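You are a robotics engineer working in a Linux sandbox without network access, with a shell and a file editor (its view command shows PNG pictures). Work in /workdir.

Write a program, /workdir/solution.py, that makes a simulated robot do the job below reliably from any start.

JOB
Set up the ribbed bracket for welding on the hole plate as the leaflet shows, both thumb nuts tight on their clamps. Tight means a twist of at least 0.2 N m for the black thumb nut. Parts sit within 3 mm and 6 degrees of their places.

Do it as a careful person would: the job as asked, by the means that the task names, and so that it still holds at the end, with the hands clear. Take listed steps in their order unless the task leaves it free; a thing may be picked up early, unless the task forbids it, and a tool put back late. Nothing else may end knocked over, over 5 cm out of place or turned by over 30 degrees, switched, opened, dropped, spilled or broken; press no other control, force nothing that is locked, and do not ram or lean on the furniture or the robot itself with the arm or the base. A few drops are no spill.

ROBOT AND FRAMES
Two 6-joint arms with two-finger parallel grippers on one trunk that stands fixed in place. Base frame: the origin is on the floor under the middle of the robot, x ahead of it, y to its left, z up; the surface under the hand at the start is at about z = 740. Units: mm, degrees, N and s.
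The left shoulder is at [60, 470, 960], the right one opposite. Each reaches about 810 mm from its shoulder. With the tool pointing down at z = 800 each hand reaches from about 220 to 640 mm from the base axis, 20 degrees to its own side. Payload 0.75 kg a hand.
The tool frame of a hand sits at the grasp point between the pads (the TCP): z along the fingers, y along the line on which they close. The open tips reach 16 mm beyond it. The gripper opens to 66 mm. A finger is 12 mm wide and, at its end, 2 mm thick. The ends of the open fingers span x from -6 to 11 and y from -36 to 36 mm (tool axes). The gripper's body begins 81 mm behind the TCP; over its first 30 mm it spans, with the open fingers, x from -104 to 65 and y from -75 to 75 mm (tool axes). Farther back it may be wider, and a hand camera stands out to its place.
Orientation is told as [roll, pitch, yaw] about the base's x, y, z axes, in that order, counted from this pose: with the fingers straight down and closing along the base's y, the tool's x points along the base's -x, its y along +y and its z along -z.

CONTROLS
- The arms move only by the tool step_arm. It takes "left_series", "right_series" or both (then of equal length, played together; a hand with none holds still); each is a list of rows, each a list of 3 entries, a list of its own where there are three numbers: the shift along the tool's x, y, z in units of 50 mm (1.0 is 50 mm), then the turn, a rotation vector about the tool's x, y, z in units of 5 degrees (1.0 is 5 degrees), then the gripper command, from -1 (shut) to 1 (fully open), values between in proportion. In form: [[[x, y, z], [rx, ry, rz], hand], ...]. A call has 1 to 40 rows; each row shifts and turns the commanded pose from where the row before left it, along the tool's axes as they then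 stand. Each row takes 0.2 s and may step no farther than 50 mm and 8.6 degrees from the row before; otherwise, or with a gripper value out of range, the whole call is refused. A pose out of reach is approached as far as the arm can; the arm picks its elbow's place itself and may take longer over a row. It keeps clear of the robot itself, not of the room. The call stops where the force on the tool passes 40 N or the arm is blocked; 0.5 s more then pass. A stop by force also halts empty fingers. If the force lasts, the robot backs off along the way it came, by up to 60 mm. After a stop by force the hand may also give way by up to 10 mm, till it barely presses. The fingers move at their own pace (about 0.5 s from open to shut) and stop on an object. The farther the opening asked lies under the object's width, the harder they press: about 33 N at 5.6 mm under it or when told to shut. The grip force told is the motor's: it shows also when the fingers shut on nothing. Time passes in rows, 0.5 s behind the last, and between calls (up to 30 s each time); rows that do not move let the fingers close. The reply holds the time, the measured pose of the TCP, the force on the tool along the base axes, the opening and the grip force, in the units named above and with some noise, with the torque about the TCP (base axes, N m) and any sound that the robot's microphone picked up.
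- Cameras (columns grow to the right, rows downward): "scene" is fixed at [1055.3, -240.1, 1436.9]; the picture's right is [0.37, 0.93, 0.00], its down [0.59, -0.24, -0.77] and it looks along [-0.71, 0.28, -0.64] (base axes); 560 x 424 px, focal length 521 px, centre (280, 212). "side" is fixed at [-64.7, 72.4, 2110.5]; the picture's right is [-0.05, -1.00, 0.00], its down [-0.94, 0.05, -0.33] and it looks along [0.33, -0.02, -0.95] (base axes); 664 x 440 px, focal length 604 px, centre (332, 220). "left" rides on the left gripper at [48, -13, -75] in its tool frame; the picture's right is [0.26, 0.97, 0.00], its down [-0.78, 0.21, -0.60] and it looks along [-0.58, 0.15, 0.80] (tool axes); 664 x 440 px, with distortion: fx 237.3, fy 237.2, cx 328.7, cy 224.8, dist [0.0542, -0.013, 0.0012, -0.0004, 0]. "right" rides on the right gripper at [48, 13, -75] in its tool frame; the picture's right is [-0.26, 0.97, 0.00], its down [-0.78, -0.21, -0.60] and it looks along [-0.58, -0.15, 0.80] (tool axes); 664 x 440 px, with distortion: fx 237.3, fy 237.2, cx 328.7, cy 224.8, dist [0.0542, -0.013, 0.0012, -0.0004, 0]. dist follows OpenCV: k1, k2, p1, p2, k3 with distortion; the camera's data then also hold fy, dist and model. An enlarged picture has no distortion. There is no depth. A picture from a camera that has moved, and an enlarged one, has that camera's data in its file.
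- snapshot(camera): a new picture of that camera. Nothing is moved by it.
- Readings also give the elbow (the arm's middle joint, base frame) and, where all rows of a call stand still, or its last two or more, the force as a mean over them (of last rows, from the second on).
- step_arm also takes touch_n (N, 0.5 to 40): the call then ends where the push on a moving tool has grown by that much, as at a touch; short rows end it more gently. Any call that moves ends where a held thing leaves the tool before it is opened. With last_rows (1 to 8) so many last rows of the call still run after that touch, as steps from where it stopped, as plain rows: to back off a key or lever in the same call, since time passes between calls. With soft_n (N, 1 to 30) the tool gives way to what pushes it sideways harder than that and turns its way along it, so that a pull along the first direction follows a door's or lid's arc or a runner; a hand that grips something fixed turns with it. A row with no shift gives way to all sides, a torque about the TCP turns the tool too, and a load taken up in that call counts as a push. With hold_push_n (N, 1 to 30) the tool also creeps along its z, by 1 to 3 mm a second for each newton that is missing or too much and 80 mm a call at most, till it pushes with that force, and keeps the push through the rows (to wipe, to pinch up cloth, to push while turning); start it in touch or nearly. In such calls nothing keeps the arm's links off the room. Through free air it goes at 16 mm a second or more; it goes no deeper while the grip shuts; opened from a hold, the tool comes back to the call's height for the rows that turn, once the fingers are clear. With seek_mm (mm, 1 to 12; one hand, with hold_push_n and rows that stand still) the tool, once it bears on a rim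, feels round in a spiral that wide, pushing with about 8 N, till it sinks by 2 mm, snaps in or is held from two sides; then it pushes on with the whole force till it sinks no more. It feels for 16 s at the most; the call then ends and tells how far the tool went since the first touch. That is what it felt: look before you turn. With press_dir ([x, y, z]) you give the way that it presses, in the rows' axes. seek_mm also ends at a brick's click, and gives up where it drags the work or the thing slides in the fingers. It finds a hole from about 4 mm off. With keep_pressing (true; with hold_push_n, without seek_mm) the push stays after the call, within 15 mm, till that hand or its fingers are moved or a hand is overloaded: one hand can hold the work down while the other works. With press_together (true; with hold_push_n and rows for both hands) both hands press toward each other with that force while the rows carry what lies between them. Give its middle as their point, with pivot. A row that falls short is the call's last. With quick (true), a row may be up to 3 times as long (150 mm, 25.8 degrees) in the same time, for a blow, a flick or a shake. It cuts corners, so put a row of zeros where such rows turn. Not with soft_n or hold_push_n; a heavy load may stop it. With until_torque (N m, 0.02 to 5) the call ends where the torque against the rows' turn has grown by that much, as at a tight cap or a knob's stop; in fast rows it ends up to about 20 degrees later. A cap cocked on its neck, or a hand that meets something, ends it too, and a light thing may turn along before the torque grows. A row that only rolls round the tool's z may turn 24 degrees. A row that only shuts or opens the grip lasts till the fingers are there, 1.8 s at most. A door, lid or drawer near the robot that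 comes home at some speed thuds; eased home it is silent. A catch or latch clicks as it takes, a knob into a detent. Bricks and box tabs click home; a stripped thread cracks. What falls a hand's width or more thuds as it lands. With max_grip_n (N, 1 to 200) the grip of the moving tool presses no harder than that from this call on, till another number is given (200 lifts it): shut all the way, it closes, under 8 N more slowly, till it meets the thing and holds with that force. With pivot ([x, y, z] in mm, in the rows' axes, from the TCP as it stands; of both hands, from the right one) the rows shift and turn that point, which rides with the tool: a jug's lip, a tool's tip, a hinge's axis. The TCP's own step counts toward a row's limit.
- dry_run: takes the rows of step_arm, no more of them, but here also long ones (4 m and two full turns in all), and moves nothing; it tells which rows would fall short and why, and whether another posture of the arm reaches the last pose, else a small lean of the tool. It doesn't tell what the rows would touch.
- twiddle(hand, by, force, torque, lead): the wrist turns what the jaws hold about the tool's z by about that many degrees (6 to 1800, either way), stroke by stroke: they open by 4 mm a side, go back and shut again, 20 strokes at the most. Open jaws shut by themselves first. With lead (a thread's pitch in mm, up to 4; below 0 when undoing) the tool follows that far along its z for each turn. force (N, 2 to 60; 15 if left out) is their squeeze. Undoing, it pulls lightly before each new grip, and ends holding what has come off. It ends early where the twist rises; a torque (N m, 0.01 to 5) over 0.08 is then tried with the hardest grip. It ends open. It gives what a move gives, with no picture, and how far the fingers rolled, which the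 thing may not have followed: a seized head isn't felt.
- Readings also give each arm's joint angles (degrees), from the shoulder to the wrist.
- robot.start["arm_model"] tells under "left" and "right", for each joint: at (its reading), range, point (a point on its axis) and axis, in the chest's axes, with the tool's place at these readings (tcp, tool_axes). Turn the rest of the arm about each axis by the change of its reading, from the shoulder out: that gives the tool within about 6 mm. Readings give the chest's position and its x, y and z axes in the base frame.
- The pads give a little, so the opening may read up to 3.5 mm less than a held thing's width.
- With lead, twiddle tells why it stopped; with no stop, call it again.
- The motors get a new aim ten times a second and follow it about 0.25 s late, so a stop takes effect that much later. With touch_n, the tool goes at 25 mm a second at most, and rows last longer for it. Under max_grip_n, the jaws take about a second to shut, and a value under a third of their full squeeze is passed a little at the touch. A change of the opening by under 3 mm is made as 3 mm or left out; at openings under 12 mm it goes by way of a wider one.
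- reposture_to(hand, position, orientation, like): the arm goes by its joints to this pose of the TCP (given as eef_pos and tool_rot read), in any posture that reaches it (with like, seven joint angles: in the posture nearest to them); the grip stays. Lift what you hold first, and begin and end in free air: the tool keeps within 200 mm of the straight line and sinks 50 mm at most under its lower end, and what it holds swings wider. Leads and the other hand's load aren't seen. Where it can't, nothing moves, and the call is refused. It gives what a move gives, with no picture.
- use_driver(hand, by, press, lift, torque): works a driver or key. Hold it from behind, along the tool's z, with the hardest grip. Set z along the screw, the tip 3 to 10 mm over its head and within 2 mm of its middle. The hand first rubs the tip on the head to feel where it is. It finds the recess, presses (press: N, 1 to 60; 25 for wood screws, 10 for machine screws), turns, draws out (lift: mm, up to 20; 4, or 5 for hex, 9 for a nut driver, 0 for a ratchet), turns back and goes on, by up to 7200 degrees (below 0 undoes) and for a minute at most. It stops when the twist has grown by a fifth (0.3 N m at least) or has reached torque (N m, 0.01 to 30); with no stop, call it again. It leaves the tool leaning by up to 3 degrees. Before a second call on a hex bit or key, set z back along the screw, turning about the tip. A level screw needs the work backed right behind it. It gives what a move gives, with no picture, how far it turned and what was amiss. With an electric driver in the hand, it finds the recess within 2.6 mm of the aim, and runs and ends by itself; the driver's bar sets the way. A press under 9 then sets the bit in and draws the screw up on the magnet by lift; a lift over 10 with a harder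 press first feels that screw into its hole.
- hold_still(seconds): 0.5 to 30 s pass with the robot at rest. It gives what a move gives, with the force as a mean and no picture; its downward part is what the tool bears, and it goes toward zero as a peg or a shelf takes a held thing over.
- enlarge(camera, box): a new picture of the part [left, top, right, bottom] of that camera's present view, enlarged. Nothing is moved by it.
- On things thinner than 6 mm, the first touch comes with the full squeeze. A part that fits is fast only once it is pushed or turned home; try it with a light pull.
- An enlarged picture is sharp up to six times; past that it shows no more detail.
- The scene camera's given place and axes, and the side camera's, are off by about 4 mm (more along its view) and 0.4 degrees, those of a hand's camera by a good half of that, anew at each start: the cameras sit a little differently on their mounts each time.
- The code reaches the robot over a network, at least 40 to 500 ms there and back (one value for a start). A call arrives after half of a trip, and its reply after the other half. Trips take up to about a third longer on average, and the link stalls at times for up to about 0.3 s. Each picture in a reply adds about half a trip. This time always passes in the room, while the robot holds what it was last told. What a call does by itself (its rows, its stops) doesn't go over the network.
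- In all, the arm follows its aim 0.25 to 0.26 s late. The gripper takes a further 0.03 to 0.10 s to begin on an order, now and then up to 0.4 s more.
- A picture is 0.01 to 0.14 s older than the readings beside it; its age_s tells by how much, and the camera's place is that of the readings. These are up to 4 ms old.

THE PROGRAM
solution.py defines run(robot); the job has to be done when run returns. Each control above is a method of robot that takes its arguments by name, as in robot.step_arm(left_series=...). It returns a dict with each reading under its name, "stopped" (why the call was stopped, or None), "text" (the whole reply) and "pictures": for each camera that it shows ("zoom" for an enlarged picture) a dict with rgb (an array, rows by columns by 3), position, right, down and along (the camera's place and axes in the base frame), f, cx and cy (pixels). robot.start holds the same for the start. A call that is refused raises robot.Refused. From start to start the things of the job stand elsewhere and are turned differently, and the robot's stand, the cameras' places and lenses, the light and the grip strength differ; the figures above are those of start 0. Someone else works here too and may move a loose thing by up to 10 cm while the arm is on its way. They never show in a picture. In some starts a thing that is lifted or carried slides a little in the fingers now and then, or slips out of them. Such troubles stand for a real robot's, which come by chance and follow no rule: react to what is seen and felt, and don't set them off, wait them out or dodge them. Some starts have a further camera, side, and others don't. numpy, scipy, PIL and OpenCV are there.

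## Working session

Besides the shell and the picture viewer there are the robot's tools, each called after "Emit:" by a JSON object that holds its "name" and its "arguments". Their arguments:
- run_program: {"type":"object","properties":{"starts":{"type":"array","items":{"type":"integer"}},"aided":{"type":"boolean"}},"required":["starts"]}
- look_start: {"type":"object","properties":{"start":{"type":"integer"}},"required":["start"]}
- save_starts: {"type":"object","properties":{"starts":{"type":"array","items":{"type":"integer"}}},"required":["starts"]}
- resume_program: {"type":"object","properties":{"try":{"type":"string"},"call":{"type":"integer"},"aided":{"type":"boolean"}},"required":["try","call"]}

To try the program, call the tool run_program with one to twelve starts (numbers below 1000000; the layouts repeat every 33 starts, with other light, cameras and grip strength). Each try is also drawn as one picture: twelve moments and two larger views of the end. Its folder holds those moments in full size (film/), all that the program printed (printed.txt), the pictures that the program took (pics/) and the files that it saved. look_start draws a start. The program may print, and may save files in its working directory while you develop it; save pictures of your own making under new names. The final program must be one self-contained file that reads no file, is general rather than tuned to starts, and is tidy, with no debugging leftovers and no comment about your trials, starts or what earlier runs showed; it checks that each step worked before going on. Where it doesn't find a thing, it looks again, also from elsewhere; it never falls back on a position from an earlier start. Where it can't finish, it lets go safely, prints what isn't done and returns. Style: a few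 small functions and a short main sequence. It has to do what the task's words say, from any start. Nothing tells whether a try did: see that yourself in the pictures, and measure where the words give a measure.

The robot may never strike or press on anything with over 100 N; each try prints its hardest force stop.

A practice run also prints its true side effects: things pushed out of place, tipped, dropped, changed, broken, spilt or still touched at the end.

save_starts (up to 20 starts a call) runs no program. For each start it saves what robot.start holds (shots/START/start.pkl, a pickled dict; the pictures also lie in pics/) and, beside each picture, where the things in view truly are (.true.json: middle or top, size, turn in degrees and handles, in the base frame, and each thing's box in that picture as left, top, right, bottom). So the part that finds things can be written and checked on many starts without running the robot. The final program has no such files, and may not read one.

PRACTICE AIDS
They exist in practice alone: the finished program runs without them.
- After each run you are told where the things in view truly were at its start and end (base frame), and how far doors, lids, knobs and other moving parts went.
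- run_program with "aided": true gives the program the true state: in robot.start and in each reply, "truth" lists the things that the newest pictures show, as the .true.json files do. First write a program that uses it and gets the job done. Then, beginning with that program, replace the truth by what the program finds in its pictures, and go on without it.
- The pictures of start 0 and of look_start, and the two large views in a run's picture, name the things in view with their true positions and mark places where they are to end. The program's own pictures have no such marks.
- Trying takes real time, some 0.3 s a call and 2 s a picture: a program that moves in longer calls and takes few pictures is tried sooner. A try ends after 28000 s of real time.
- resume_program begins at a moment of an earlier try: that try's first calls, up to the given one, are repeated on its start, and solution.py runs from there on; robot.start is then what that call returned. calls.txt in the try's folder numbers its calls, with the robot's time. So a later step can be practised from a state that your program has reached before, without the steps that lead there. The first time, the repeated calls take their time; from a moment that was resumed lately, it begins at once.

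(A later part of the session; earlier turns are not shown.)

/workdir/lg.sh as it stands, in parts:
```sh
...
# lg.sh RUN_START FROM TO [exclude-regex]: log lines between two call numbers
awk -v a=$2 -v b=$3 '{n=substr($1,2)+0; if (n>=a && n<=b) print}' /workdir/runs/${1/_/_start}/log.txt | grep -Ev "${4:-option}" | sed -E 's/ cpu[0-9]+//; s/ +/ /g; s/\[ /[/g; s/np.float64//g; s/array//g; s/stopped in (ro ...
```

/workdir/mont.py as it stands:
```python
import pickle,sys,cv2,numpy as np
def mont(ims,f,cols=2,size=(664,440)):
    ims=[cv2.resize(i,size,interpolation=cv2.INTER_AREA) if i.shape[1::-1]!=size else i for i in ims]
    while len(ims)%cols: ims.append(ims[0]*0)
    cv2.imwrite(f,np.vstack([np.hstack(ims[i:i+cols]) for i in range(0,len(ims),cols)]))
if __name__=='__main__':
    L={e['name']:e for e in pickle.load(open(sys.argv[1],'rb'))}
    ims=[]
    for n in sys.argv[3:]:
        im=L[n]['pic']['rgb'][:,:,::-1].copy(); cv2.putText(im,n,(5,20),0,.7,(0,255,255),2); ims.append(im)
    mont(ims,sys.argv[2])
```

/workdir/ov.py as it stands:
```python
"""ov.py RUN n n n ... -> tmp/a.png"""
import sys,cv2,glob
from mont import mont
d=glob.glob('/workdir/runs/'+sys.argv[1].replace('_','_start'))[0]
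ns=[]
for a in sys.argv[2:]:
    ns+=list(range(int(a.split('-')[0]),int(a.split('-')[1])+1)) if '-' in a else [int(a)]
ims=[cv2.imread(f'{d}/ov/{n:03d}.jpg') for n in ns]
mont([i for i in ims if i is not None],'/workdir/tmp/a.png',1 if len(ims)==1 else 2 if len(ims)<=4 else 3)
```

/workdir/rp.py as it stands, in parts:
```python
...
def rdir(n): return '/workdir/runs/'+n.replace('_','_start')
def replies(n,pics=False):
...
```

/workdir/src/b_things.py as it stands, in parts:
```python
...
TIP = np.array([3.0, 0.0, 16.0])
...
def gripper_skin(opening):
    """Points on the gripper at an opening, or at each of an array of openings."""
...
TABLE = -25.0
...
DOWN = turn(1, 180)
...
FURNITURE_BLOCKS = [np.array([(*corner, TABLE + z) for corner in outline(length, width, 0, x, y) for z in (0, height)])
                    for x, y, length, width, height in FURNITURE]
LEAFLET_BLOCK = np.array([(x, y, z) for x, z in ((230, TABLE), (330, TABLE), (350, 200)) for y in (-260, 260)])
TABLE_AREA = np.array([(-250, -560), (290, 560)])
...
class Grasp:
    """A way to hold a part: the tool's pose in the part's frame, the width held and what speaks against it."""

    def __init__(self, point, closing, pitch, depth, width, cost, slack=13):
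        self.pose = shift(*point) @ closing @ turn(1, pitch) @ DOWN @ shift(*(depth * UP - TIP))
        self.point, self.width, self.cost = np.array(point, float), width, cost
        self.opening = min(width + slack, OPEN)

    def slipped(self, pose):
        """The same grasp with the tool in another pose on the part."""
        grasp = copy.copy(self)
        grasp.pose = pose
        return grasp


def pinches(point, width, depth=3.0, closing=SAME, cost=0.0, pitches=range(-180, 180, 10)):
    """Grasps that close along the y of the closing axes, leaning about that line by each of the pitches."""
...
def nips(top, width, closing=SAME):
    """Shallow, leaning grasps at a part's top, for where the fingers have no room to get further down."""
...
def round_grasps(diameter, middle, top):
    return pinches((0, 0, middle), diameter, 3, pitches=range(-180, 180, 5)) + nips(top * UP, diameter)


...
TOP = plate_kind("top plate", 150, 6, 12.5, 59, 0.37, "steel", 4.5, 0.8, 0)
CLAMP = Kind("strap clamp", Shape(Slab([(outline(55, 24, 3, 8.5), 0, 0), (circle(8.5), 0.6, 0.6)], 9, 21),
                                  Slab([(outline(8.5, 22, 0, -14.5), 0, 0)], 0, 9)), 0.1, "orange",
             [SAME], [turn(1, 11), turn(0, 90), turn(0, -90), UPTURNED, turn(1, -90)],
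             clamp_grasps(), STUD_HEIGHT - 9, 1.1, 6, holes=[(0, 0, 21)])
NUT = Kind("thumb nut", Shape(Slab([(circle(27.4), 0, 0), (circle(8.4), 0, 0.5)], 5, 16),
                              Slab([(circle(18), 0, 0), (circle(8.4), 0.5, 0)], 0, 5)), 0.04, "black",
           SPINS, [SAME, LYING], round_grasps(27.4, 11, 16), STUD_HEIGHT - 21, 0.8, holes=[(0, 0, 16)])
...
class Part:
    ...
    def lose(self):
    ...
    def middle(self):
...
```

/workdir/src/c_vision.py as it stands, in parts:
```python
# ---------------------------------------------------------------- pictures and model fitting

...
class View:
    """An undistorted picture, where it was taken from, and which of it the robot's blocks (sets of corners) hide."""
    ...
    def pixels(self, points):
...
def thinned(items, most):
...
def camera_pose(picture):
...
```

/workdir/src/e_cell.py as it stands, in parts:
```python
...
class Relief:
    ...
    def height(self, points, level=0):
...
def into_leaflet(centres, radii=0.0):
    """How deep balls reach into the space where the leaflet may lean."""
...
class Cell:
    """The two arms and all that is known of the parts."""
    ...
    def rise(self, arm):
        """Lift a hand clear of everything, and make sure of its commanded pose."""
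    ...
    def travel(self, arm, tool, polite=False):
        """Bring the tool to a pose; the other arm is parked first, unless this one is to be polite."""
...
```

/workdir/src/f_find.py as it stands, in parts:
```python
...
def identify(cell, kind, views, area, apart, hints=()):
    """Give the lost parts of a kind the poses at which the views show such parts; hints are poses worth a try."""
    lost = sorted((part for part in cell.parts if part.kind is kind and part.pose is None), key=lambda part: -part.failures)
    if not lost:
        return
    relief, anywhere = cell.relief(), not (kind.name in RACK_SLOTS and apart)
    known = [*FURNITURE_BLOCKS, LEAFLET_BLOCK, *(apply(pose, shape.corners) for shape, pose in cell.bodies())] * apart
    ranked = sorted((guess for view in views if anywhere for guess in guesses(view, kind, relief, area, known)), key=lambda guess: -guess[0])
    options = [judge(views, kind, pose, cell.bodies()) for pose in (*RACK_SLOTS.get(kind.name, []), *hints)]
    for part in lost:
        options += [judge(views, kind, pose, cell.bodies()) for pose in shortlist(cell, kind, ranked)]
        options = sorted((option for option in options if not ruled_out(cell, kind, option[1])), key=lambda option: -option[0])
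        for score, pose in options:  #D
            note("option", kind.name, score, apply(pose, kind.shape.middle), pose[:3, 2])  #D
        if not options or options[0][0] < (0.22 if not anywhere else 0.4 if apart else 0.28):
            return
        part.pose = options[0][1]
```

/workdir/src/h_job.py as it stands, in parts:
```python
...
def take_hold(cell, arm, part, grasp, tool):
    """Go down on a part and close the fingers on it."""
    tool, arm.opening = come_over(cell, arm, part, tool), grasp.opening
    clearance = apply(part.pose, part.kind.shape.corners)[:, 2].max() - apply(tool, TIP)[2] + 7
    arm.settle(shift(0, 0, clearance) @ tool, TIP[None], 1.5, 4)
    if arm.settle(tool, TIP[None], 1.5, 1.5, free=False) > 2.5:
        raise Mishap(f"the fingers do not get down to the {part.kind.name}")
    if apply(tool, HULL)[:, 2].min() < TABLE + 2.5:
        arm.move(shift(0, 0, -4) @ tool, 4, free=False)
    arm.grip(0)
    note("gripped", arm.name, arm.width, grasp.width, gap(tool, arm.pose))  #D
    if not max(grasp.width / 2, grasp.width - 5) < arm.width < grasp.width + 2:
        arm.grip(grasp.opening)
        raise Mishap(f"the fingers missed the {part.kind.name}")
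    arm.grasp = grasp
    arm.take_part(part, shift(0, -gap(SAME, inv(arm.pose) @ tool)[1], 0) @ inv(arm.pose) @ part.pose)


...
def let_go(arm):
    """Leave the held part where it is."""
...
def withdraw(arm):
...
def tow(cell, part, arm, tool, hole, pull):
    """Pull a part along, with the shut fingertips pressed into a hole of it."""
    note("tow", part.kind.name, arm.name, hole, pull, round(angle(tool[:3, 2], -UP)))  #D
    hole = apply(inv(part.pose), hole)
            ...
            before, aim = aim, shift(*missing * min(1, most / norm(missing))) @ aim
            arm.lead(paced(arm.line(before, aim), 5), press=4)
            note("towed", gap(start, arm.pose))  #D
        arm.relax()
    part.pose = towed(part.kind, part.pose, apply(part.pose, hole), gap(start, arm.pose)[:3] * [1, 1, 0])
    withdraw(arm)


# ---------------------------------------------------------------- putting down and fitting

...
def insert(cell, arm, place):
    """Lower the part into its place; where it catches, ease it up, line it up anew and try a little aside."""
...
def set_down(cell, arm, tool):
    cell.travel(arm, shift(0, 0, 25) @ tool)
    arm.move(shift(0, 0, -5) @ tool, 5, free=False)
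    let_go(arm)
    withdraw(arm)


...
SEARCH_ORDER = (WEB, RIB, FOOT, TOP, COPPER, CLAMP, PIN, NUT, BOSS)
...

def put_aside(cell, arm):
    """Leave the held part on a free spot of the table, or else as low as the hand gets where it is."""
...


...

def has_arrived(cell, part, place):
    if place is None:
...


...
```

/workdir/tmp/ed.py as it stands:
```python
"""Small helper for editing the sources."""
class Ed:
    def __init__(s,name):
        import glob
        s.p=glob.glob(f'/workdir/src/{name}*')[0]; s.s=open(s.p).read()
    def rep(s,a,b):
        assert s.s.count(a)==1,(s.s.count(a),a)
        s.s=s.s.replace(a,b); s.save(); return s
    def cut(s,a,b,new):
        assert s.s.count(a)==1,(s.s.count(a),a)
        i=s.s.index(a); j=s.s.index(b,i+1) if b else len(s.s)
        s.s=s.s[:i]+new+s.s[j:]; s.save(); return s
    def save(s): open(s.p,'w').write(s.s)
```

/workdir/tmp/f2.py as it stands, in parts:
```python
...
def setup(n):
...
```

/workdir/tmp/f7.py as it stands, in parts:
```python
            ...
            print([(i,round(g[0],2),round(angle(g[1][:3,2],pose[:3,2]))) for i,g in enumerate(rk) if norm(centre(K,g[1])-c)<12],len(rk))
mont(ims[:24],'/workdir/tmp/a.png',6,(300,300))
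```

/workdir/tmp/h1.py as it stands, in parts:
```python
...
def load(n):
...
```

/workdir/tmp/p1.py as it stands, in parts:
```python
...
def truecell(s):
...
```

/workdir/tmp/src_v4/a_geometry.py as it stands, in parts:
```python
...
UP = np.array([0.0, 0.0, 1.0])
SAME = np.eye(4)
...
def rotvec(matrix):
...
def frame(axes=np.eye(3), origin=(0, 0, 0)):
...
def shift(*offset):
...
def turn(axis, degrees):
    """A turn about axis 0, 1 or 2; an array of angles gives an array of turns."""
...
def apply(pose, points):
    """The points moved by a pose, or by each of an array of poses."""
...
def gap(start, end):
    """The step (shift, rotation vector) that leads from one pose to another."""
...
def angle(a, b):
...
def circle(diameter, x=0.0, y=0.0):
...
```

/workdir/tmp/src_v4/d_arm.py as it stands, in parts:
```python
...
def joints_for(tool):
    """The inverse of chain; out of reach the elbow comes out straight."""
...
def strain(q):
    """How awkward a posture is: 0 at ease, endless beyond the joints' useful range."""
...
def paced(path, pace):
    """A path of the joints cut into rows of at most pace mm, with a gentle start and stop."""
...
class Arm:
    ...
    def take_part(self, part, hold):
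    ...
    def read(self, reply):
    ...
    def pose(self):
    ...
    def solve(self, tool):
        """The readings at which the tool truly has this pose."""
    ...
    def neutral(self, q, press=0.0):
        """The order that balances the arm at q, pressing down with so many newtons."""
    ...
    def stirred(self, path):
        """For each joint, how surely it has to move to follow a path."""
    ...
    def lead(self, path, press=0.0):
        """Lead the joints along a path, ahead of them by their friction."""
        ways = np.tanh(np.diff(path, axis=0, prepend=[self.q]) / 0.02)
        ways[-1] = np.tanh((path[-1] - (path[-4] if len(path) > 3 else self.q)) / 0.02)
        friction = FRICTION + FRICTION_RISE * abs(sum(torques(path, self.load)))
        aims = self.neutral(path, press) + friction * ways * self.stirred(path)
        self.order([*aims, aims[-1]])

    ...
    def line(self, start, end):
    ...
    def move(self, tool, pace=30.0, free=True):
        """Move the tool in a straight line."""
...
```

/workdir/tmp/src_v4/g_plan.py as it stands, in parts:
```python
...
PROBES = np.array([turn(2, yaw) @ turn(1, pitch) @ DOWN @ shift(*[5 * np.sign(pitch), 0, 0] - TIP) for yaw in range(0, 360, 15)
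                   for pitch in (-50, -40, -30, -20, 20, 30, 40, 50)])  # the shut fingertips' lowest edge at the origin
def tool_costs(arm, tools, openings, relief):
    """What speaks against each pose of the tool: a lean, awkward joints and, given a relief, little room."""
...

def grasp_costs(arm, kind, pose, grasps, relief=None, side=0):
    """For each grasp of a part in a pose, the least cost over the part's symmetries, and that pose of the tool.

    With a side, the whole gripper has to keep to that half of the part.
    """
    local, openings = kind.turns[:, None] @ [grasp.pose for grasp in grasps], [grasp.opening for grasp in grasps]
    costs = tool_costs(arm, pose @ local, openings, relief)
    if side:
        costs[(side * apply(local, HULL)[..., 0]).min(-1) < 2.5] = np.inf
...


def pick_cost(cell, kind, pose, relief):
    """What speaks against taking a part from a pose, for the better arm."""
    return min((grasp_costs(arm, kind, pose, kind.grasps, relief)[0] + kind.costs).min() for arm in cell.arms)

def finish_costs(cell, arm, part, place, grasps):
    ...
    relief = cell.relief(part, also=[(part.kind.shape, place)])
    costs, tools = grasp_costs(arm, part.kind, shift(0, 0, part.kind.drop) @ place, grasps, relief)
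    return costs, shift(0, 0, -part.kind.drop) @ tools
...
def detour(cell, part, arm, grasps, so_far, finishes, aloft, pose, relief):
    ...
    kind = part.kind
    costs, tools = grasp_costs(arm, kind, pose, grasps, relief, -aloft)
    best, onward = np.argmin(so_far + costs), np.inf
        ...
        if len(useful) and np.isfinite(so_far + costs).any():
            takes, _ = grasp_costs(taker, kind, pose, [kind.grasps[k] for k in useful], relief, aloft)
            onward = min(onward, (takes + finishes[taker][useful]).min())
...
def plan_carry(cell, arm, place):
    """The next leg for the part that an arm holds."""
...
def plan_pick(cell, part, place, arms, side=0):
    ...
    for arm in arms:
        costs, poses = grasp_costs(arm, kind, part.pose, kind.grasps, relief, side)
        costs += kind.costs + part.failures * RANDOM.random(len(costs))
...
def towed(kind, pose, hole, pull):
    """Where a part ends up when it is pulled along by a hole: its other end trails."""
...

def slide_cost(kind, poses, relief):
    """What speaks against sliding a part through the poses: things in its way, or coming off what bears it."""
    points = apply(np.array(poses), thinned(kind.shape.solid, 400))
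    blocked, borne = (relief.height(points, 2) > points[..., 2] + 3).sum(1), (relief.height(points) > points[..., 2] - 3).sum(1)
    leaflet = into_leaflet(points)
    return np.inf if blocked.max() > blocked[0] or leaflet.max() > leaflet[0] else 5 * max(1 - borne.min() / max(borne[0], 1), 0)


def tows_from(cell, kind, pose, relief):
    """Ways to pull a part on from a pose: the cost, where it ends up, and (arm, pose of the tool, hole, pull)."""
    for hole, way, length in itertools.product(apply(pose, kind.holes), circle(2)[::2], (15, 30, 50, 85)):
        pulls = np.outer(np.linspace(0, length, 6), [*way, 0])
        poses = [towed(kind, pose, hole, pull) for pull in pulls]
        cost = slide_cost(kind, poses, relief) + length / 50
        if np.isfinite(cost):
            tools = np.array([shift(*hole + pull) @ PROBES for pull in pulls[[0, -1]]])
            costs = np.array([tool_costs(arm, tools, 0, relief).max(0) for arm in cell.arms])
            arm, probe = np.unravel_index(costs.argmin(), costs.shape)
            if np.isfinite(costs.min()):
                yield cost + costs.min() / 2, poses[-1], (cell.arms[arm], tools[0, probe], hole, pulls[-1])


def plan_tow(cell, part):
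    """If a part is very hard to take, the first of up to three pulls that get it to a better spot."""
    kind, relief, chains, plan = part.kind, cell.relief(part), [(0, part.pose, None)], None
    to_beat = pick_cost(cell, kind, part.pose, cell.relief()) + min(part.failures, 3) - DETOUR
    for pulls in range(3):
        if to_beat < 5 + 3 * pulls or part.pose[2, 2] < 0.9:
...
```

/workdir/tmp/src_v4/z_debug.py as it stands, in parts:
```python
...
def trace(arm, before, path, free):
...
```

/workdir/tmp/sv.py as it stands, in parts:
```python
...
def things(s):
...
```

```bash
cd /workdir; export OMP_NUM_THREADS=1; cat > tmp/q3.py <<'E'
exec(open('/workdir/tmp/sv.py').read())
import os
for d in sorted(glob.glob('/workdir/runs/02[345]_start*')):
    if not os.path.exists(d+'/trace.pkl'): continue
    T=pickle.load(open(d+'/trace.pkl','rb'))
    R=[]
    f=open(d+'/replies.pkl','rb'); last={}
    stops=[];oks=[]
    while True:
        try: name,args,r=pickle.load(f)
        except Exception: break
        for hand,side in(('left',1),('right',-1)):
            if hand+'_tool_rot' not in r: continue
            axes=Rotation.from_euler("xyz", r[hand + "_tool_rot"], degrees=True).as_matrix()
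            q=joints_for(inv(shift(60,470*side,960))@frame(axes,r[hand+'_eef_pos'])@DOWN); w=r[hand+'_gripper_width']
            heavy='H' if 53.5<w<57 else ''
            if args.get(hand+'_series') and hand in last:
                if r['stopped'] and '40 N' in r['stopped']: stops.append(f"{hand[0]}{q[2]:.0f}{heavy}")
                elif q[1]<last[hand][1]-1.5 and last[hand][2]<48: oks.append((round(last[hand][2]),hand[0]+f"{last[hand][2]:.0f}{heavy}"))
            last[hand]=q
    print(d[-11:],'STOPS',' '.join(stops[:14]),len(stops),'| OK',' '.join(o for _,o in sorted(oks)[:14]))
E
python3 tmp/q3.py
```

```text
023_start10 STOPS  0 | OK l34 r36 r45
023_start12 STOPS  0 | OK l38 l42
023_start16 STOPS  0 | OK l40
023_start17 STOPS  0 | OK l37
023_start18 STOPS  0 | OK r38 l46 r46 r48
/023_start3 STOPS  0 | OK r37 l40 r47
/023_start4 STOPS  0 | OK l40 l44 l47
/023_start5 STOPS  0 | OK l41 l45 r46
/023_start6 STOPS  0 | OK l37 l42 r42 l43 r46 l47 r47
/023_start7 STOPS  0 | OK l41 l46 r46
/023_start8 STOPS  0 | OK l38 r45 r45 r45
/023_start9 STOPS  0 | OK l42 r46 r46 l47
024_start12 STOPS r52 1 | OK r22 r23 r23 r24 r24 r24 r24 l26 l28 l32 r32 r32 l33 r33
024_start17 STOPS  0 | OK r36 l37 r37 r38 r38 r41 r43
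/024_start4 STOPS  0 | OK r39 l40 r40 r41 l42 l42 l43 l43 r43 r44 r44 l46 r46 l47
/024_start5 STOPS r39H r39H r39H r39H r39H r39H r39H r39H r38H r38H r38H r38H r39H r39H 36 | OK r39 r39 r40 l41 l42 l44 l46 r47
/024_start6 STOPS r40H r40H r39H r39H r39H r39H r40H r38H r38H r39H r38H r38H r39H l82 14 | OK l35 l35 r36 r37 l38 r38 l39 r39 r39 r40 r41 r42 l43 r44
/024_start7 STOPS r43H r45H r42H r44H r42H r42H r43H r41H r41H r43H r42H r42H r42H r42H 22 | OK r36 r38 l40 r40 r40 r41 l43 l45 l46 r46 l47
/024_start8 STOPS l50 1 | OK l23 l23 l23 l23 l23 l23 l24 l24 l24 l24 l24 r24 r27 r33
/024_start9 STOPS  0 | OK r30 r34 l37 r37 r37 r38 l39 l40 r40 l41 l41 r41 r41 l42
/025_start0 STOPS  0 | OK l33 l34 r36 r37 r37 r41 r41 r41 l42 r42 r42 r42 r42 r43
/025_start1 STOPS  0 | OK l28 r28 r28 l29 r35 r35 r35 r35 r37 r38 l39 r39 r39 r39
025_start11 STOPS  0 | OK l46
025_start13 STOPS r29H r30H r28H r29H r28H 5 | OK r27H r29 r29 r30 r34 l35 r35 l36 l37 r37 l38 l38 l39 l39
025_start14 STOPS l26H l28H r38H r37H r37H r38H r38H r38H r38H r38H r37H r38H r38H r38H 39 | OK l24 l26 l26 l27 l28 l29 r29 l30 l30 l31 l31 l31 r31 l32
025_start15 STOPS r37H r37H 2 | OK l28 l28 l29 l30 l30 l31 l31 l32 r32 r34 l36 l36 r37 l38
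025_start16 STOPS  0 | OK l31 l33 r35 r35 l36 r36 r37 r37 l38 r38 r38 l39 l39 r39
/025_start2 STOPS  0 | OK l25 l28 l29 l30 l31 l33 l34 l36 l36 r36 l38 r38 r39 r39
/025_start3 STOPS  0 | OK l22 l28 l36 r37 l38 l39 r39 l40 r40 r40 l41 l41 l41 l42
```

```bash
cd /workdir; export OMP_NUM_THREADS=1; cat > tmp/q4.py <<'E'
exec(open('/workdir/tmp/p1.py').read().split("if __name__")[0])
cell=truecell(1); part=[p for p in cell.parts if p.kind is NUT and p.middle[0]>0][0]
relief=cell.relief(part); top=part.pose[:3,3]+[0,0,16]; print(top)
res=[]
for arm in cell.arms:
  for roll in range(-40,41,10):
    best=[]
    for yaw in range(0,360,5):
      for pitch in range(-70,71,5):
        R=turn(2,yaw)@turn(0,roll)@turn(1,pitch)@DOWN
        low=np.array([8 if pitch>0 else -2,0,16.])
        lo=min(([8,0,16.],[-2,0,16.]),key=lambda p:apply(R,p)[2])
        for d in(3,5):
            # nut tilts with the roll: lowest corners d below its top
            tool=shift(*top-[0,0,d+13.7*abs(np.sin(np.radians(roll)))])@R@shift(*-np.array(lo))
            q=arm.solve(tool)
            if not np.isfinite(strain(q)): continue
            room=relief.room(apply(tool,gripper_skin(33.)))
            best.append((round(float(room.min()),1),d,yaw,pitch,round(float(q[2]))))
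    print(arm.name,roll,sorted(best)[::-1][:3],[b for b in sorted(best)[::-1] if b[1]==5][:1])
E
python3 tmp/q4.py; ls runs/025_start1/*.pkl | head -30; head -5 runs/025_start1/calls.txt; sed -n 66,72p runs/025_start1/calls.txt | cut -c1-200
```

```text
[98. 92. -9.]
left -40 [] []
left -30 [] []
left -20 [] []
left -10 [] []
left 0 [] []
left 10 [] []
left 20 [] []
left 30 [] []
left 40 [] []
right -40 [(-19.4, 3, 175, 25, 36), (-21.4, 5, 175, 25, 36), (-22.4, 3, 150, 10, 30)] [(-21.4, 5, 175, 25, 36)]
right -30 [(-11.6, 3, 185, 30, 30), (-11.6, 3, 180, 30, 32), (-13.6, 5, 185, 30, 30)] [(-13.6, 5, 185, 30, 30)]
right -20 [(-1.6, 3, 195, 35, 28), (-4.5, 3, 190, 35, 29), (-5.4, 3, 185, 35, 28)] [(-6.5, 5, 190, 35, 29)]
right -10 [(-1.8, 3, 200, 40, 31), (-1.8, 3, 195, 40, 30), (-3.8, 5, 200, 40, 31)] [(-3.8, 5, 200, 40, 31)]
right 0 [(0.9, 3, 25, -45, 33), (0.9, 3, 20, -45, 30), (-0.4, 3, 20, -50, 38)] [(-0.5, 5, 25, -45, 33)]
right 10 [(3.2, 3, 25, -40, 28), (3.2, 3, 20, -40, 28), (2.9, 5, 20, -40, 28)] [(2.9, 5, 20, -40, 28)]
right 20 [(0.9, 3, 25, -40, 32), (-0.1, 3, 20, -40, 33), (-0.1, 3, 15, -40, 34)] [(-0.4, 5, 25, -40, 31)]
right 30 [(-6.6, 3, 25, -40, 33), (-6.8, 3, 355, -30, 30), (-6.8, 3, 0, -30, 30)] [(-8.8, 5, 355, -30, 30)]
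right 40 [(-12.7, 3, 345, -20, 33), (-14.4, 3, 355, -25, 34), (-14.4, 3, 350, -25, 37)] [(-14.7, 5, 345, -20, 33)]
runs/025_start1/fits.pkl
runs/025_start1/replies.pkl
runs/025_start1/state_1039.3.pkl
runs/025_start1/state_155.9.pkl
runs/025_start1/state_188.4.pkl
runs/025_start1/state_222.6.pkl
runs/025_start1/state_253.2.pkl
runs/025_start1/state_285.5.pkl
runs/025_start1/state_316.2.pkl
runs/025_start1/state_355.3.pkl
runs/025_start1/state_495.1.pkl
runs/025_start1/state_506.5.pkl
runs/025_start1/state_559.3.pkl
runs/025_start1/state_773.5.pkl
runs/025_start1/state_848.4.pkl
runs/025_start1/state_927.1.pkl
runs/025_start1/survey.pkl
runs/025_start1/trace.pkl
1 1.6 s reposture_to
2 1.8 s enlarge
3 3.9 s reposture_to
4 4.0 s enlarge
5 4.2 s enlarge
66 153.1 s step_arm
67 153.9 s step_arm
68 155.9 s step_arm
69 161.6 s step_arm
70 161.7 s enlarge
71 163.7 s step_arm
72 165.5 s step_arm
```

```bash
cd /workdir; export OMP_NUM_THREADS=1; cat > tmp/q5.py <<'E'
exec(open('/workdir/tmp/p1.py').read().split("if __name__")[0])
cell=truecell(11); part=[p for p in cell.parts if p.kind is CLAMP and p.middle[0]>0][0]
relief=cell.relief(part,also=[part.body]); print(part.pose, part.middle)
print('now',pick_cost(cell,CLAMP,part.pose,relief))
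for arm in cell.arms:
  for yaw in range(-45,46,15):
   for roll in (-10,0,10):
    gs=[]
    for g in CLAMP.grasps:
        for slack in (7,13,20,30):
            h=copy.copy(g); h.pose=shift(*g.point)@turn(2,yaw)@(turn(0,roll) if g.width<50 else turn(1,roll))@shift(*-g.point)@g.pose; h.opening=min(66,g.width+slack); gs.append(h)
    c,t=grasp_costs(arm,CLAMP,part.pose,gs,relief); k=np.argsort(c)[:3]
    if np.isfinite(c.min()): print(arm.name,yaw,roll,[(round(c[i],1),gs[i].width,gs[i].opening,gs[i].point[2],round(angle(t[i][:3,2],-UP))) for i in k if np.isfinite(c[i])])
E
python3 tmp/q5.py | sed 's/np.float64//g'; python3 ov.py 025_11 9-16
```

```text
[[  -0.72   -0.68   -0.14  134.57]
 [   0.67   -0.73    0.13 -111.06]
 [  -0.19    0.      0.98  -26.69]
 [   0.      0.      0.      1.  ]] [ 128.54 -105.44  -14.41]
now inf
right -30 -10 [((4.6), 55, 66, (17.5), 45), ((4.6), 55, 66, (17.5), 45), ((4.6), 55, 66, (17.5), 45)]
right -15 -10 [((4.0), 55, 66, (17.5), 43), ((4.0), 55, 66, (17.5), 43), ((4.0), 55, 66, (17.5), 43)][ WARN:0@0.019] global loadsave.cpp:275 findDecoder imread_('/workdir/runs/025_start11/ov/016.jpg'): can't open/read file: check file path/integrity
```

```bash
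cd /workdir; export OMP_NUM_THREADS=1; cat > tmp/q6.py <<'E'
exec(open('/workdir/tmp/f2.py').read())
def note(*a): pass
def fromstate(n,t):
    s=int(n.split('_')[1])
    st=pickle.load(open(min(glob.glob(rdir(n)+'/state_*.pkl'),key=lambda f:abs(float(f.split('state_')[1][:-4])-t)),'rb'))
    class R: start=pickle.load(open(f'/workdir/shots/{s}/start.pkl','rb'))
    cell=Cell(R)
    for p,(p.pose,p.place,p.failures,p.tight) in zip(cell.parts,st['parts']): pass
    for arm,a in zip(cell.arms,st['arms']):
        arm.__dict__.update(a); arm.part=arm.grasp=None
    return cell
def cell11():
    import os
    cell,V,T=setup('025_11')
    if not os.path.exists('tmp/c11.pkl'):
        for apart in(True,False):
            for kind in SEARCH_ORDER: identify(cell,kind,V,TABLE_AREA,apart)
        pickle.dump([p.pose for p in cell.parts],open('tmp/c11.pkl','wb'))
    for p,p.pose in zip(cell.parts,pickle.load(open('tmp/c11.pkl','rb'))): pass
    return cell
def cases():
    c=fromstate('025_1',1039); yield '1 top',c,[p for p in c.parts if p.kind is TOP][0]
    c=cell11(); yield '11 clamp',c,max([p for p in c.parts if p.kind is CLAMP],key=lambda p:p.middle[0])
    c=fromstate('025_14',1514); yield '14 top',c,[p for p in c.parts if p.kind is TOP][0]
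    c=fromstate('025_2',1553); yield '2 top',c,[p for p in c.parts if p.kind is TOP][0]
if __name__=='__main__':
  for name,cell,part in cases():
    kind=part.kind; relief=cell.relief(part); pts=apply(part.pose,thinned(kind.shape.solid,400))
    print(name,part.middle,'up',part.pose[:3,2],'yaw',rotvec(part.pose[:3,:3])[2],'lowest over relief',(pts[:,2]-relief.height(pts)).min(),'pick',pick_cost(cell,kind,part.pose,cell.relief()))
    n=0
    for hole,way,length in itertools.product(apply(part.pose,kind.holes),circle(2)[::2],(15,30,50,85)):
        poses=[towed(kind,part.pose,hole,pull) for pull in np.outer(np.linspace(0,length,6),[*way,0])]
        n+=np.isfinite(slide_cost(kind,poses,relief))
    T=list(tows_from(cell,kind,part.pose,relief))
    print(' slides',n,'tows',len(T))
    R=sorted((round(c+pick_cost(cell,kind,e,relief),1),round(c,1),t[2].round().tolist(),t[3].round().tolist()) for c,e,t in T)
    print(R[:6])
E
python3 tmp/q6.py | sed 's/np.float64//g'
```

```text
1 top [ 183.25 -314.04  -23.31] up [-0.   -0.01  1.  ] yaw 108.47129716185698 lowest over relief -1.4939351382305333 pick inf
 slides 4 tows 2
[((inf), (3.0), [165.0, -258.0, -20.0], [-0.0, -85.0, 0.0]), ((inf), (3.9), [202.0, -370.0, -21.0], [40.0, -29.0, 0.0])]
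11 clamp [ 126.31 -101.71  -16.54] up [ 0.15 -0.13  0.98] yaw -42.529779408028595 lowest over relief -1.7988976718302112 pick inf
 slides 24 tows 22
[((inf), (2.3), [123.0, -99.0, -8.0], [-15.0, 0.0, 0.0]), ((inf), (2.3), [123.0, -99.0, -8.0], [-14.0, -5.0, 0.0]), ((inf), (2.3), [123.0, -99.0, -8.0], [-14.0, 5.0, 0.0]), ((inf), (2.3), [123.0, -99.0, -8.0], [-12.0, -9.0, 0.0]), ((inf), (2.3), [123.0, -99.0, -8.0], [-12.0, 9.0, 0.0]), ((inf), (2.3), [123.0, -99.0, -8.0], [-9.0, -12.0, 0.0])]
14 top [ 122.85 -239.19  -14.52] up [0.01 0.1  0.99] yaw 90.2388274606955 lowest over relief -0.59219568459757 pick inf
 slides 58 tows 36
[((9.7), (2.1), [123.0, -298.0, -5.0], [-50.0, 0.0, 0.0]), ((13.0), (3.1), [123.0, -298.0, -5.0], [-81.0, 26.0, 0.0]), ((14.2), (2.2), [123.0, -298.0, -5.0], [-48.0, 15.0, 0.0]), ((inf), (1.3), [123.0, -298.0, -5.0], [-15.0, 0.0, 0.0]), ((inf), (1.3), [123.0, -298.0, -5.0], [-14.0, -5.0, 0.0]), ((inf), (1.3), [123.0, -298.0, -5.0], [-12.0, -9.0, 0.0])]
2 top [ 128.58 -308.55  -12.04] up [ 0.01 -0.    1.  ] yaw 91.0537905795676 lowest over relief 0.11753224687379316 pick inf
 slides 114 tows 114
[((1.8), (1.2), [130.0, -368.0, -9.0], [-50.0, 0.0, 0.0]), ((2.2), (0.8), [130.0, -368.0, -9.0], [-30.0, 0.0, 0.0]), ((2.2), (1.2), [130.0, -368.0, -9.0], [-48.0, 15.0, 0.0]), ((2.3), (0.8), [130.0, -368.0, -9.0], [-29.0, -9.0, 0.0]), ((2.3), (0.8), [130.0, -368.0, -9.0], [-29.0, 9.0, 0.0]), ((2.4), (1.2), [130.0, -368.0, -9.0], [-48.0, -15.0, 0.0])]
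```

```bash
cd /workdir; export OMP_NUM_THREADS=1; cat > tmp/q7.py <<'E'
exec(open('/workdir/tmp/sv.py').read())
ims=[]
for s in range(20):
    st=pickle.load(open(f'/workdir/shots/{s}/start.pkl','rb')); O,T=things(s)
    if 'side' not in st['pictures']: continue
    p=st['pictures']['side']; V=View(p,shift(*-O)@camera_pose(p))
    x,y=np.meshgrid(np.arange(420,-100,-1.5),np.arange(450,-450,-1.5),indexing='ij')
    px=V.pixels(np.stack([x,y,np.full(x.shape,TABLE)],-1)).astype(np.float32)
    im=cv2.remap(p['rgb'][:,:,::-1].copy(),px,None,cv2.INTER_LINEAR)
    for xx in (160,230,300): cv2.line(im,(0,int((420-xx)/1.5)),(600,int((420-xx)/1.5)),(0,255,0),1)
    for yy in (-260,260): cv2.line(im,(int((450-yy)/1.5),0),(int((450-yy)/1.5),170),(0,255,0),1)
    cv2.putText(im,str(s),(5,20),0,.7,(0,0,255),2); ims.append(im)
print(len(ims)); ims=ims[:9]
while len(ims)%3: ims.append(ims[0]*0)
cv2.imwrite('tmp/a.png',np.vstack([np.hstack(ims[i:i+3]) for i in range(0,len(ims),3)]))
E
python3 tmp/q7.py
```

```text
20
```

View /workdir/tmp/a.png

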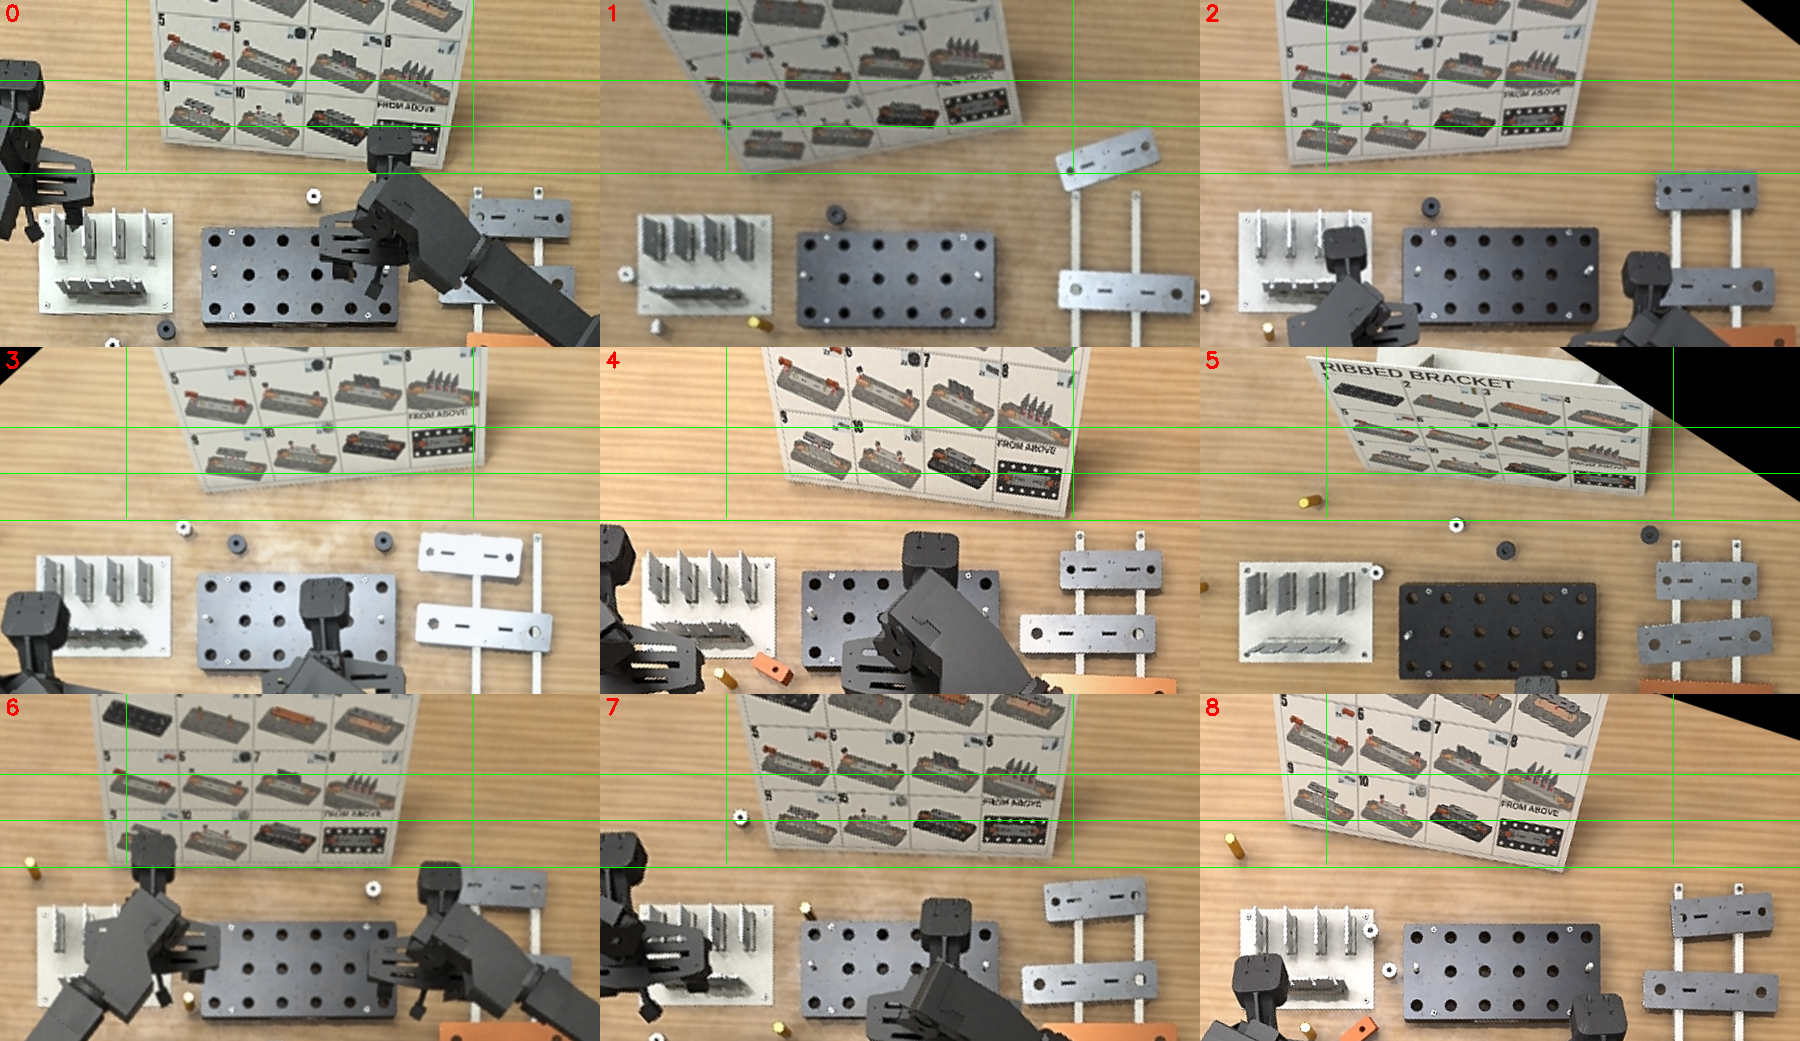

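```bash
cd /workdir; export OMP_NUM_THREADS=1; cp -r src tmp/src_v5; cat > tmp/e7.py <<'E'
import sys; sys.path.insert(0,'/workdir/tmp')
from ed import Ed
b=Ed('b')
b.rep('''    """A way to hold a part: the tool's pose in the part's frame, the width held and what speaks against it."""

    def __init__(self, point, closing, pitch, depth, width, cost, slack=13):
        self.pose = shift(*point) @ closing @ turn(1, pitch) @ DOWN @ shift(*(depth * UP - TIP))
''','''    """A way to hold a part: the tool's pose in the part's frame, the width held and what speaks against it.

    With a roll, the tool comes at the part askew, and the part tilts into line as the fingers close.
    """

    def __init__(self, point, closing, pitch, depth, width, cost, slack=13, roll=0):
        self.pose, self.approach = (shift(*point) @ closing @ turn(0, askew) @ turn(1, pitch) @ DOWN @ shift(*(depth * UP - TIP))
                                    for askew in (0, roll))
''')
b.rep('''        grasp.pose = pose
''','''        grasp.pose = grasp.approach = pose
''')
b.rep('''    return pinches((0, 0, middle), diameter, 3, pitches=range(-180, 180, 5)) + nips(top * UP, diameter)
''','''    askew = [Grasp((top - lower) * UP, turn(2, yaw), side * pitch, 4.5, diameter, 7 - lower, 8, roll) for lower in (0, 2)
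             for yaw in (0, 7.5) for side in (-1, 1) for pitch in range(30, 51, 5) for roll in (-10, 10)]
    return pinches((0, 0, middle), diameter, 3, pitches=range(-180, 180, 5)) + nips(top * UP, diameter) + askew
''')
g=Ed('g')
g.rep('''def grasp_costs(arm, kind, pose, grasps, relief=None, side=0):
    """For each grasp of a part in a pose, the least cost over the part's symmetries, and that pose of the tool.

    With a side, the whole gripper has to keep to that half of the part.
    """
    local, openings = kind.turns[:, None] @ [grasp.pose for grasp in grasps], [grasp.opening for grasp in grasps]
    costs = tool_costs(arm, pose @ local, openings, relief)
''','''def grasp_costs(arm, kind, pose, grasps, relief, taking, side=0):
    """For each grasp of a part that is taken from or left in a pose: the least cost over its symmetries, and the tool's pose.

    With a side, the whole gripper has to keep to that half of the part.
    """
    local = kind.turns[:, None] @ [grasp.approach if taking else grasp.pose for grasp in grasps]
    costs = tool_costs(arm, pose @ local, [grasp.opening for grasp in grasps], relief)
''')
g.rep("kind.grasps, relief)[0] + kind.costs).min()","kind.grasps, relief, True)[0] + kind.costs).min()")
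g.rep("@ place, grasps, relief)","@ place, grasps, relief, False)")
g.rep("grasps, relief, -aloft)","grasps, relief, False, -aloft)")
g.rep("for k in useful], relief, aloft)","for k in useful], relief, True, aloft)")
g.rep("kind.grasps, relief, side)","kind.grasps, relief, True, side)")
g.cut("def slide_cost","def plan_tow",'''def slide_cost(kind, poses, relief):
    """What speaks against sliding a part through the poses: things in its way or near it, or coming off what bears it."""
    points = apply(np.array(poses), thinned(kind.shape.solid, 400))
    points[..., 2] += np.quantile(relief.height(points[0]) - points[0, :, 2], 0.99)
    blocked, brushed, borne = ((relief.height(points, level) > points[..., 2] + higher).mean(1) for level, higher in ((0, 3), (2, 3), (0, -3)))
    leaflet = into_leaflet(points)
    if blocked.max() > blocked[0] + 0.01:
        return np.inf
    return 60 * (brushed.max() - brushed[0]) + 5 * (1 - borne.min() / borne[0]) + (leaflet.max() - leaflet[0]) / 10


def tows_from(cell, kind, pose, relief):
    """Ways to pull a part on from a pose: the cost, where it ends up, and (arm, pose of the tool, hole, pull)."""
    corners = apply(pose, kind.shape.corners)
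    for hole, way, length in itertools.product(apply(pose, kind.holes), circle(2)[::2], (15, 30, 50, 85)):
        pulls = np.outer(np.linspace(0, length, 6), [*way, 0])
        poses, may_tip = [towed(kind, pose, hole, pull) for pull in pulls], np.ptp(corners[:, :2] @ way) < 1.8 * kind.height
        cost = slide_cost(kind, poses, relief) + length / 50 + 5 * may_tip
        if np.isfinite(cost):
            tools = np.array([shift(*hole + pull) @ PROBES for pull in pulls[[0, -1]]])
            costs = np.array([tool_costs(arm, tools, 0, relief).max(0) for arm in cell.arms])
            arm, probe = np.unravel_index(costs.argmin(), costs.shape)
            if np.isfinite(costs.min()):
                yield cost + costs.min() / 2, poses[-1], (cell.arms[arm], tools[0, probe], hole, pulls[-1])


''')
h=Ed('h')
h.rep('''    arm.take_part(part, shift(0, -gap(SAME, inv(arm.pose) @ tool)[1], 0) @ inv(arm.pose) @ part.pose)
''','''    miss = inv(arm.pose) @ tool
    arm.take_part(part, shift(0, -miss[1, 3], 0) @ miss @ inv(grasp.pose) @ grasp.approach @ inv(tool) @ part.pose)
''')
h.rep('''    """Pull a part along, with the shut fingertips pressed into a hole of it."""''','''    """Pull a part along, with the shut fingertips pressed into a hole of it; then it has to be looked for again."""''')
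h.rep("arm.lead(paced(arm.line(before, aim), 5), press=4)","arm.lead(paced(arm.line(before, aim), 5), press=3 + 10 * part.kind.mass)")
h.rep('''* [1, 1, 0])
    withdraw(arm)
''','''* [1, 1, 0])
    withdraw(arm)
    cell.rise(arm)
    part.lose()
''')
h.cut("def put_aside","def has_arrived",'''def straight_down(cell, arm):
    """The pose of the tool that leaves the held part as low as it gets where it is."""
    corners = apply(arm.pose @ arm.hold, arm.part.kind.shape.corners)
    points = np.vstack([corners, apply(arm.pose, gripper_skin(arm.grasp.opening))])
    return shift(0, 0, (cell.relief(arm.part).height(points, 2) - points[:, 2]).max() + 3) @ arm.pose


def recover(cell, give_up_hold):
    """After a mishap, get both hands clear of things; a part that is given up goes on a free spot, or else straight down."""
    for arm in sorted(cell.arms, key=lambda arm: arm.load):
        with suppress(Mishap):
            if arm.part and not arm.load:
                let_go(arm)
            cell.rise(arm)
            if arm.part and give_up_hold and (leg := plan_carry(cell, arm, None)).arm:
                set_down(cell, arm, leg.end)
        with suppress(Mishap):
            if arm.part and give_up_hold:
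                set_down(cell, arm, straight_down(cell, arm))


''')
h.rep('''    cell.travel(arm, shift(0, 0, 25) @ tool)
    arm.move(shift(0, 0, -5) @ tool, 5, free=False)
''','''    if norm(gap(arm.pose, tool)[[0, 1, 3, 4, 5]]) > 1:
        cell.travel(arm, shift(0, 0, 25) @ tool)
    arm.move(shift(0, 0, -5) @ tool, 5, free=False)
''')
d=Ed('d')
d.rep('''        """Lead the joints along a path, ahead of them by their friction."""
''','''        """Lead the joints along a path, ahead of them by their friction.

        While the shoulder raises a load, an idle elbow leans into its friction the same way, or the load would read far too large.
        """
''')
d.rep('''        aims = self.neutral(path, press) + friction * ways * self.stirred(path)
''','''        ways *= self.stirred(path)
        if self.load > 0.15:
            ways[(ways[:, 1] < -0.5) & (ways[:, 2] < 0.5) & (path[:, 2] < 55), 2] = -1 if self.in_step else -1.6
        aims = self.neutral(path, press) + friction * ways
''')
f=Ed('f')
f.rep('''    known = [*FURNITURE_BLOCKS, LEAFLET_BLOCK,''','''    known = [*FURNITURE_BLOCKS * (kind.tint in ("steel", "black")), LEAFLET_BLOCK,''')
E
python3 tmp/e7.py; time python3 tmp/q6.py | sed 's/np.float64//g'; python3 tmp/p1.py 1 11
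```

```text
1 top [ 183.25 -314.04  -23.31] up [-0.   -0.01  1.  ] yaw 108.47129716185698 lowest over relief -1.4939351382305333 pick inf
 slides 119 tows 111
[((inf), (1.2), [202.0, -370.0, -21.0], [-15.0, 0.0, 0.0]), ((inf), (1.2), [202.0, -370.0, -21.0], [-14.0, -5.0, 0.0]), ((inf), (1.2), [202.0, -370.0, -21.0], [-12.0, -9.0, 0.0]), ((inf), (1.2), [202.0, -370.0, -21.0], [-9.0, -12.0, 0.0]), ((inf), (1.2), [202.0, -370.0, -21.0], [-0.0, -15.0, 0.0]), ((inf), (1.3), [202.0, -370.0, -21.0], [-14.0, 5.0, 0.0])]
11 clamp [ 126.31 -101.71  -16.54] up [ 0.15 -0.13  0.98] yaw -42.529779408028595 lowest over relief -1.7988976718302112 pick inf
 slides 64 tows 41
[((inf), (2.3), [123.0, -99.0, -8.0], [-15.0, 0.0, 0.0]), ((inf), (2.3), [123.0, -99.0, -8.0], [-14.0, -5.0, 0.0]), ((inf), (2.3), [123.0, -99.0, -8.0], [-14.0, 5.0, 0.0]), ((inf), (2.3), [123.0, -99.0, -8.0], [-12.0, 9.0, 0.0]), ((inf), (2.3), [123.0, -99.0, -8.0], [-9.0, 12.0, 0.0]), ((inf), (2.3), [123.0, -99.0, -8.0], [-5.0, -14.0, 0.0])]
14 top [ 122.85 -239.19  -14.52] up [0.01 0.1  0.99] yaw 90.2388274606955 lowest over relief -0.59219568459757 pick inf
 slides 120 tows 55
[((9.7), (2.1), [123.0, -298.0, -5.0], [-50.0, 0.0, 0.0]), ((13.1), (3.1), [123.0, -298.0, -5.0], [-81.0, 26.0, 0.0]), ((13.4), (2.9), [123.0, -298.0, -5.0], [-48.0, -15.0, 0.0]), ((14.3), (2.3), [123.0, -298.0, -5.0], [-48.0, 15.0, 0.0]), ((16.9), (2.9), [123.0, -298.0, -5.0], [-40.0, 29.0, 0.0]), ((17.2), (5.4), [123.0, -298.0, -5.0], [-69.0, 50.0, 0.0])]
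2 top [ 128.58 -308.55  -12.04] up [ 0.01 -0.    1.  ] yaw 91.0537905795676 lowest over relief 0.11753224687379316 pick inf
 slides 160 tows 160
[((1.8), (1.2), [130.0, -368.0, -9.0], [-50.0, 0.0, 0.0]), ((2.2), (0.8), [130.0, -368.0, -9.0], [-30.0, 0.0, 0.0]), ((2.2), (1.2), [130.0, -368.0, -9.0], [-48.0, 15.0, 0.0]), ((2.3), (0.8), [130.0, -368.0, -9.0], [-29.0, -9.0, 0.0]), ((2.3), (0.8), [130.0, -368.0, -9.0], [-29.0, 9.0, 0.0]), ((2.4), (1.2), [130.0, -368.0, -9.0], [-48.0, -15.0, 0.0])]
1 [ 540. -130.] pin 0.2 r 10>10 | pin 2.4 r 30>30 | copper 1.7 r 15>15 | foot 1.0 r 15>15 | clamp 0.1 r 1>10 | clamp 6.6 l 29>40 | nut 0.0 r 0>0 | nut inf | web 9.4 l 20>20 HAND OVER | rib 10.5 l 30>30 HAND OVER | rib 10.0 l 30>30 HAND OVER | rib 10.0 l 30>30 HAND OVER | rib 10.1 l 30>30 HAND OVER | top inf | boss 11.8 l 40>50 SET DOWN | boss 5.0 l 45>45
11 [540.  20.] pin 1.3 r 20>20 | pin 0.7 l 20>20 | copper 6.9 r 45>45 | foot 7.1 r 40>40 | clamp inf | clamp 0.8 l 20>20 | nut 2.1 r 30>30 | nut inf | web 3.4 l 35>35 | rib 7.5 l 45>45 | rib 4.8 l 30>30 | rib 3.1 l 25>25 | rib 2.2 l 25>25 | top 6.9 r 45>45 | boss 1.7 r 25>25 | boss 1.1 l 20>20
real	0m11.405s
user	0m10.802s
sys	0m0.115s
```

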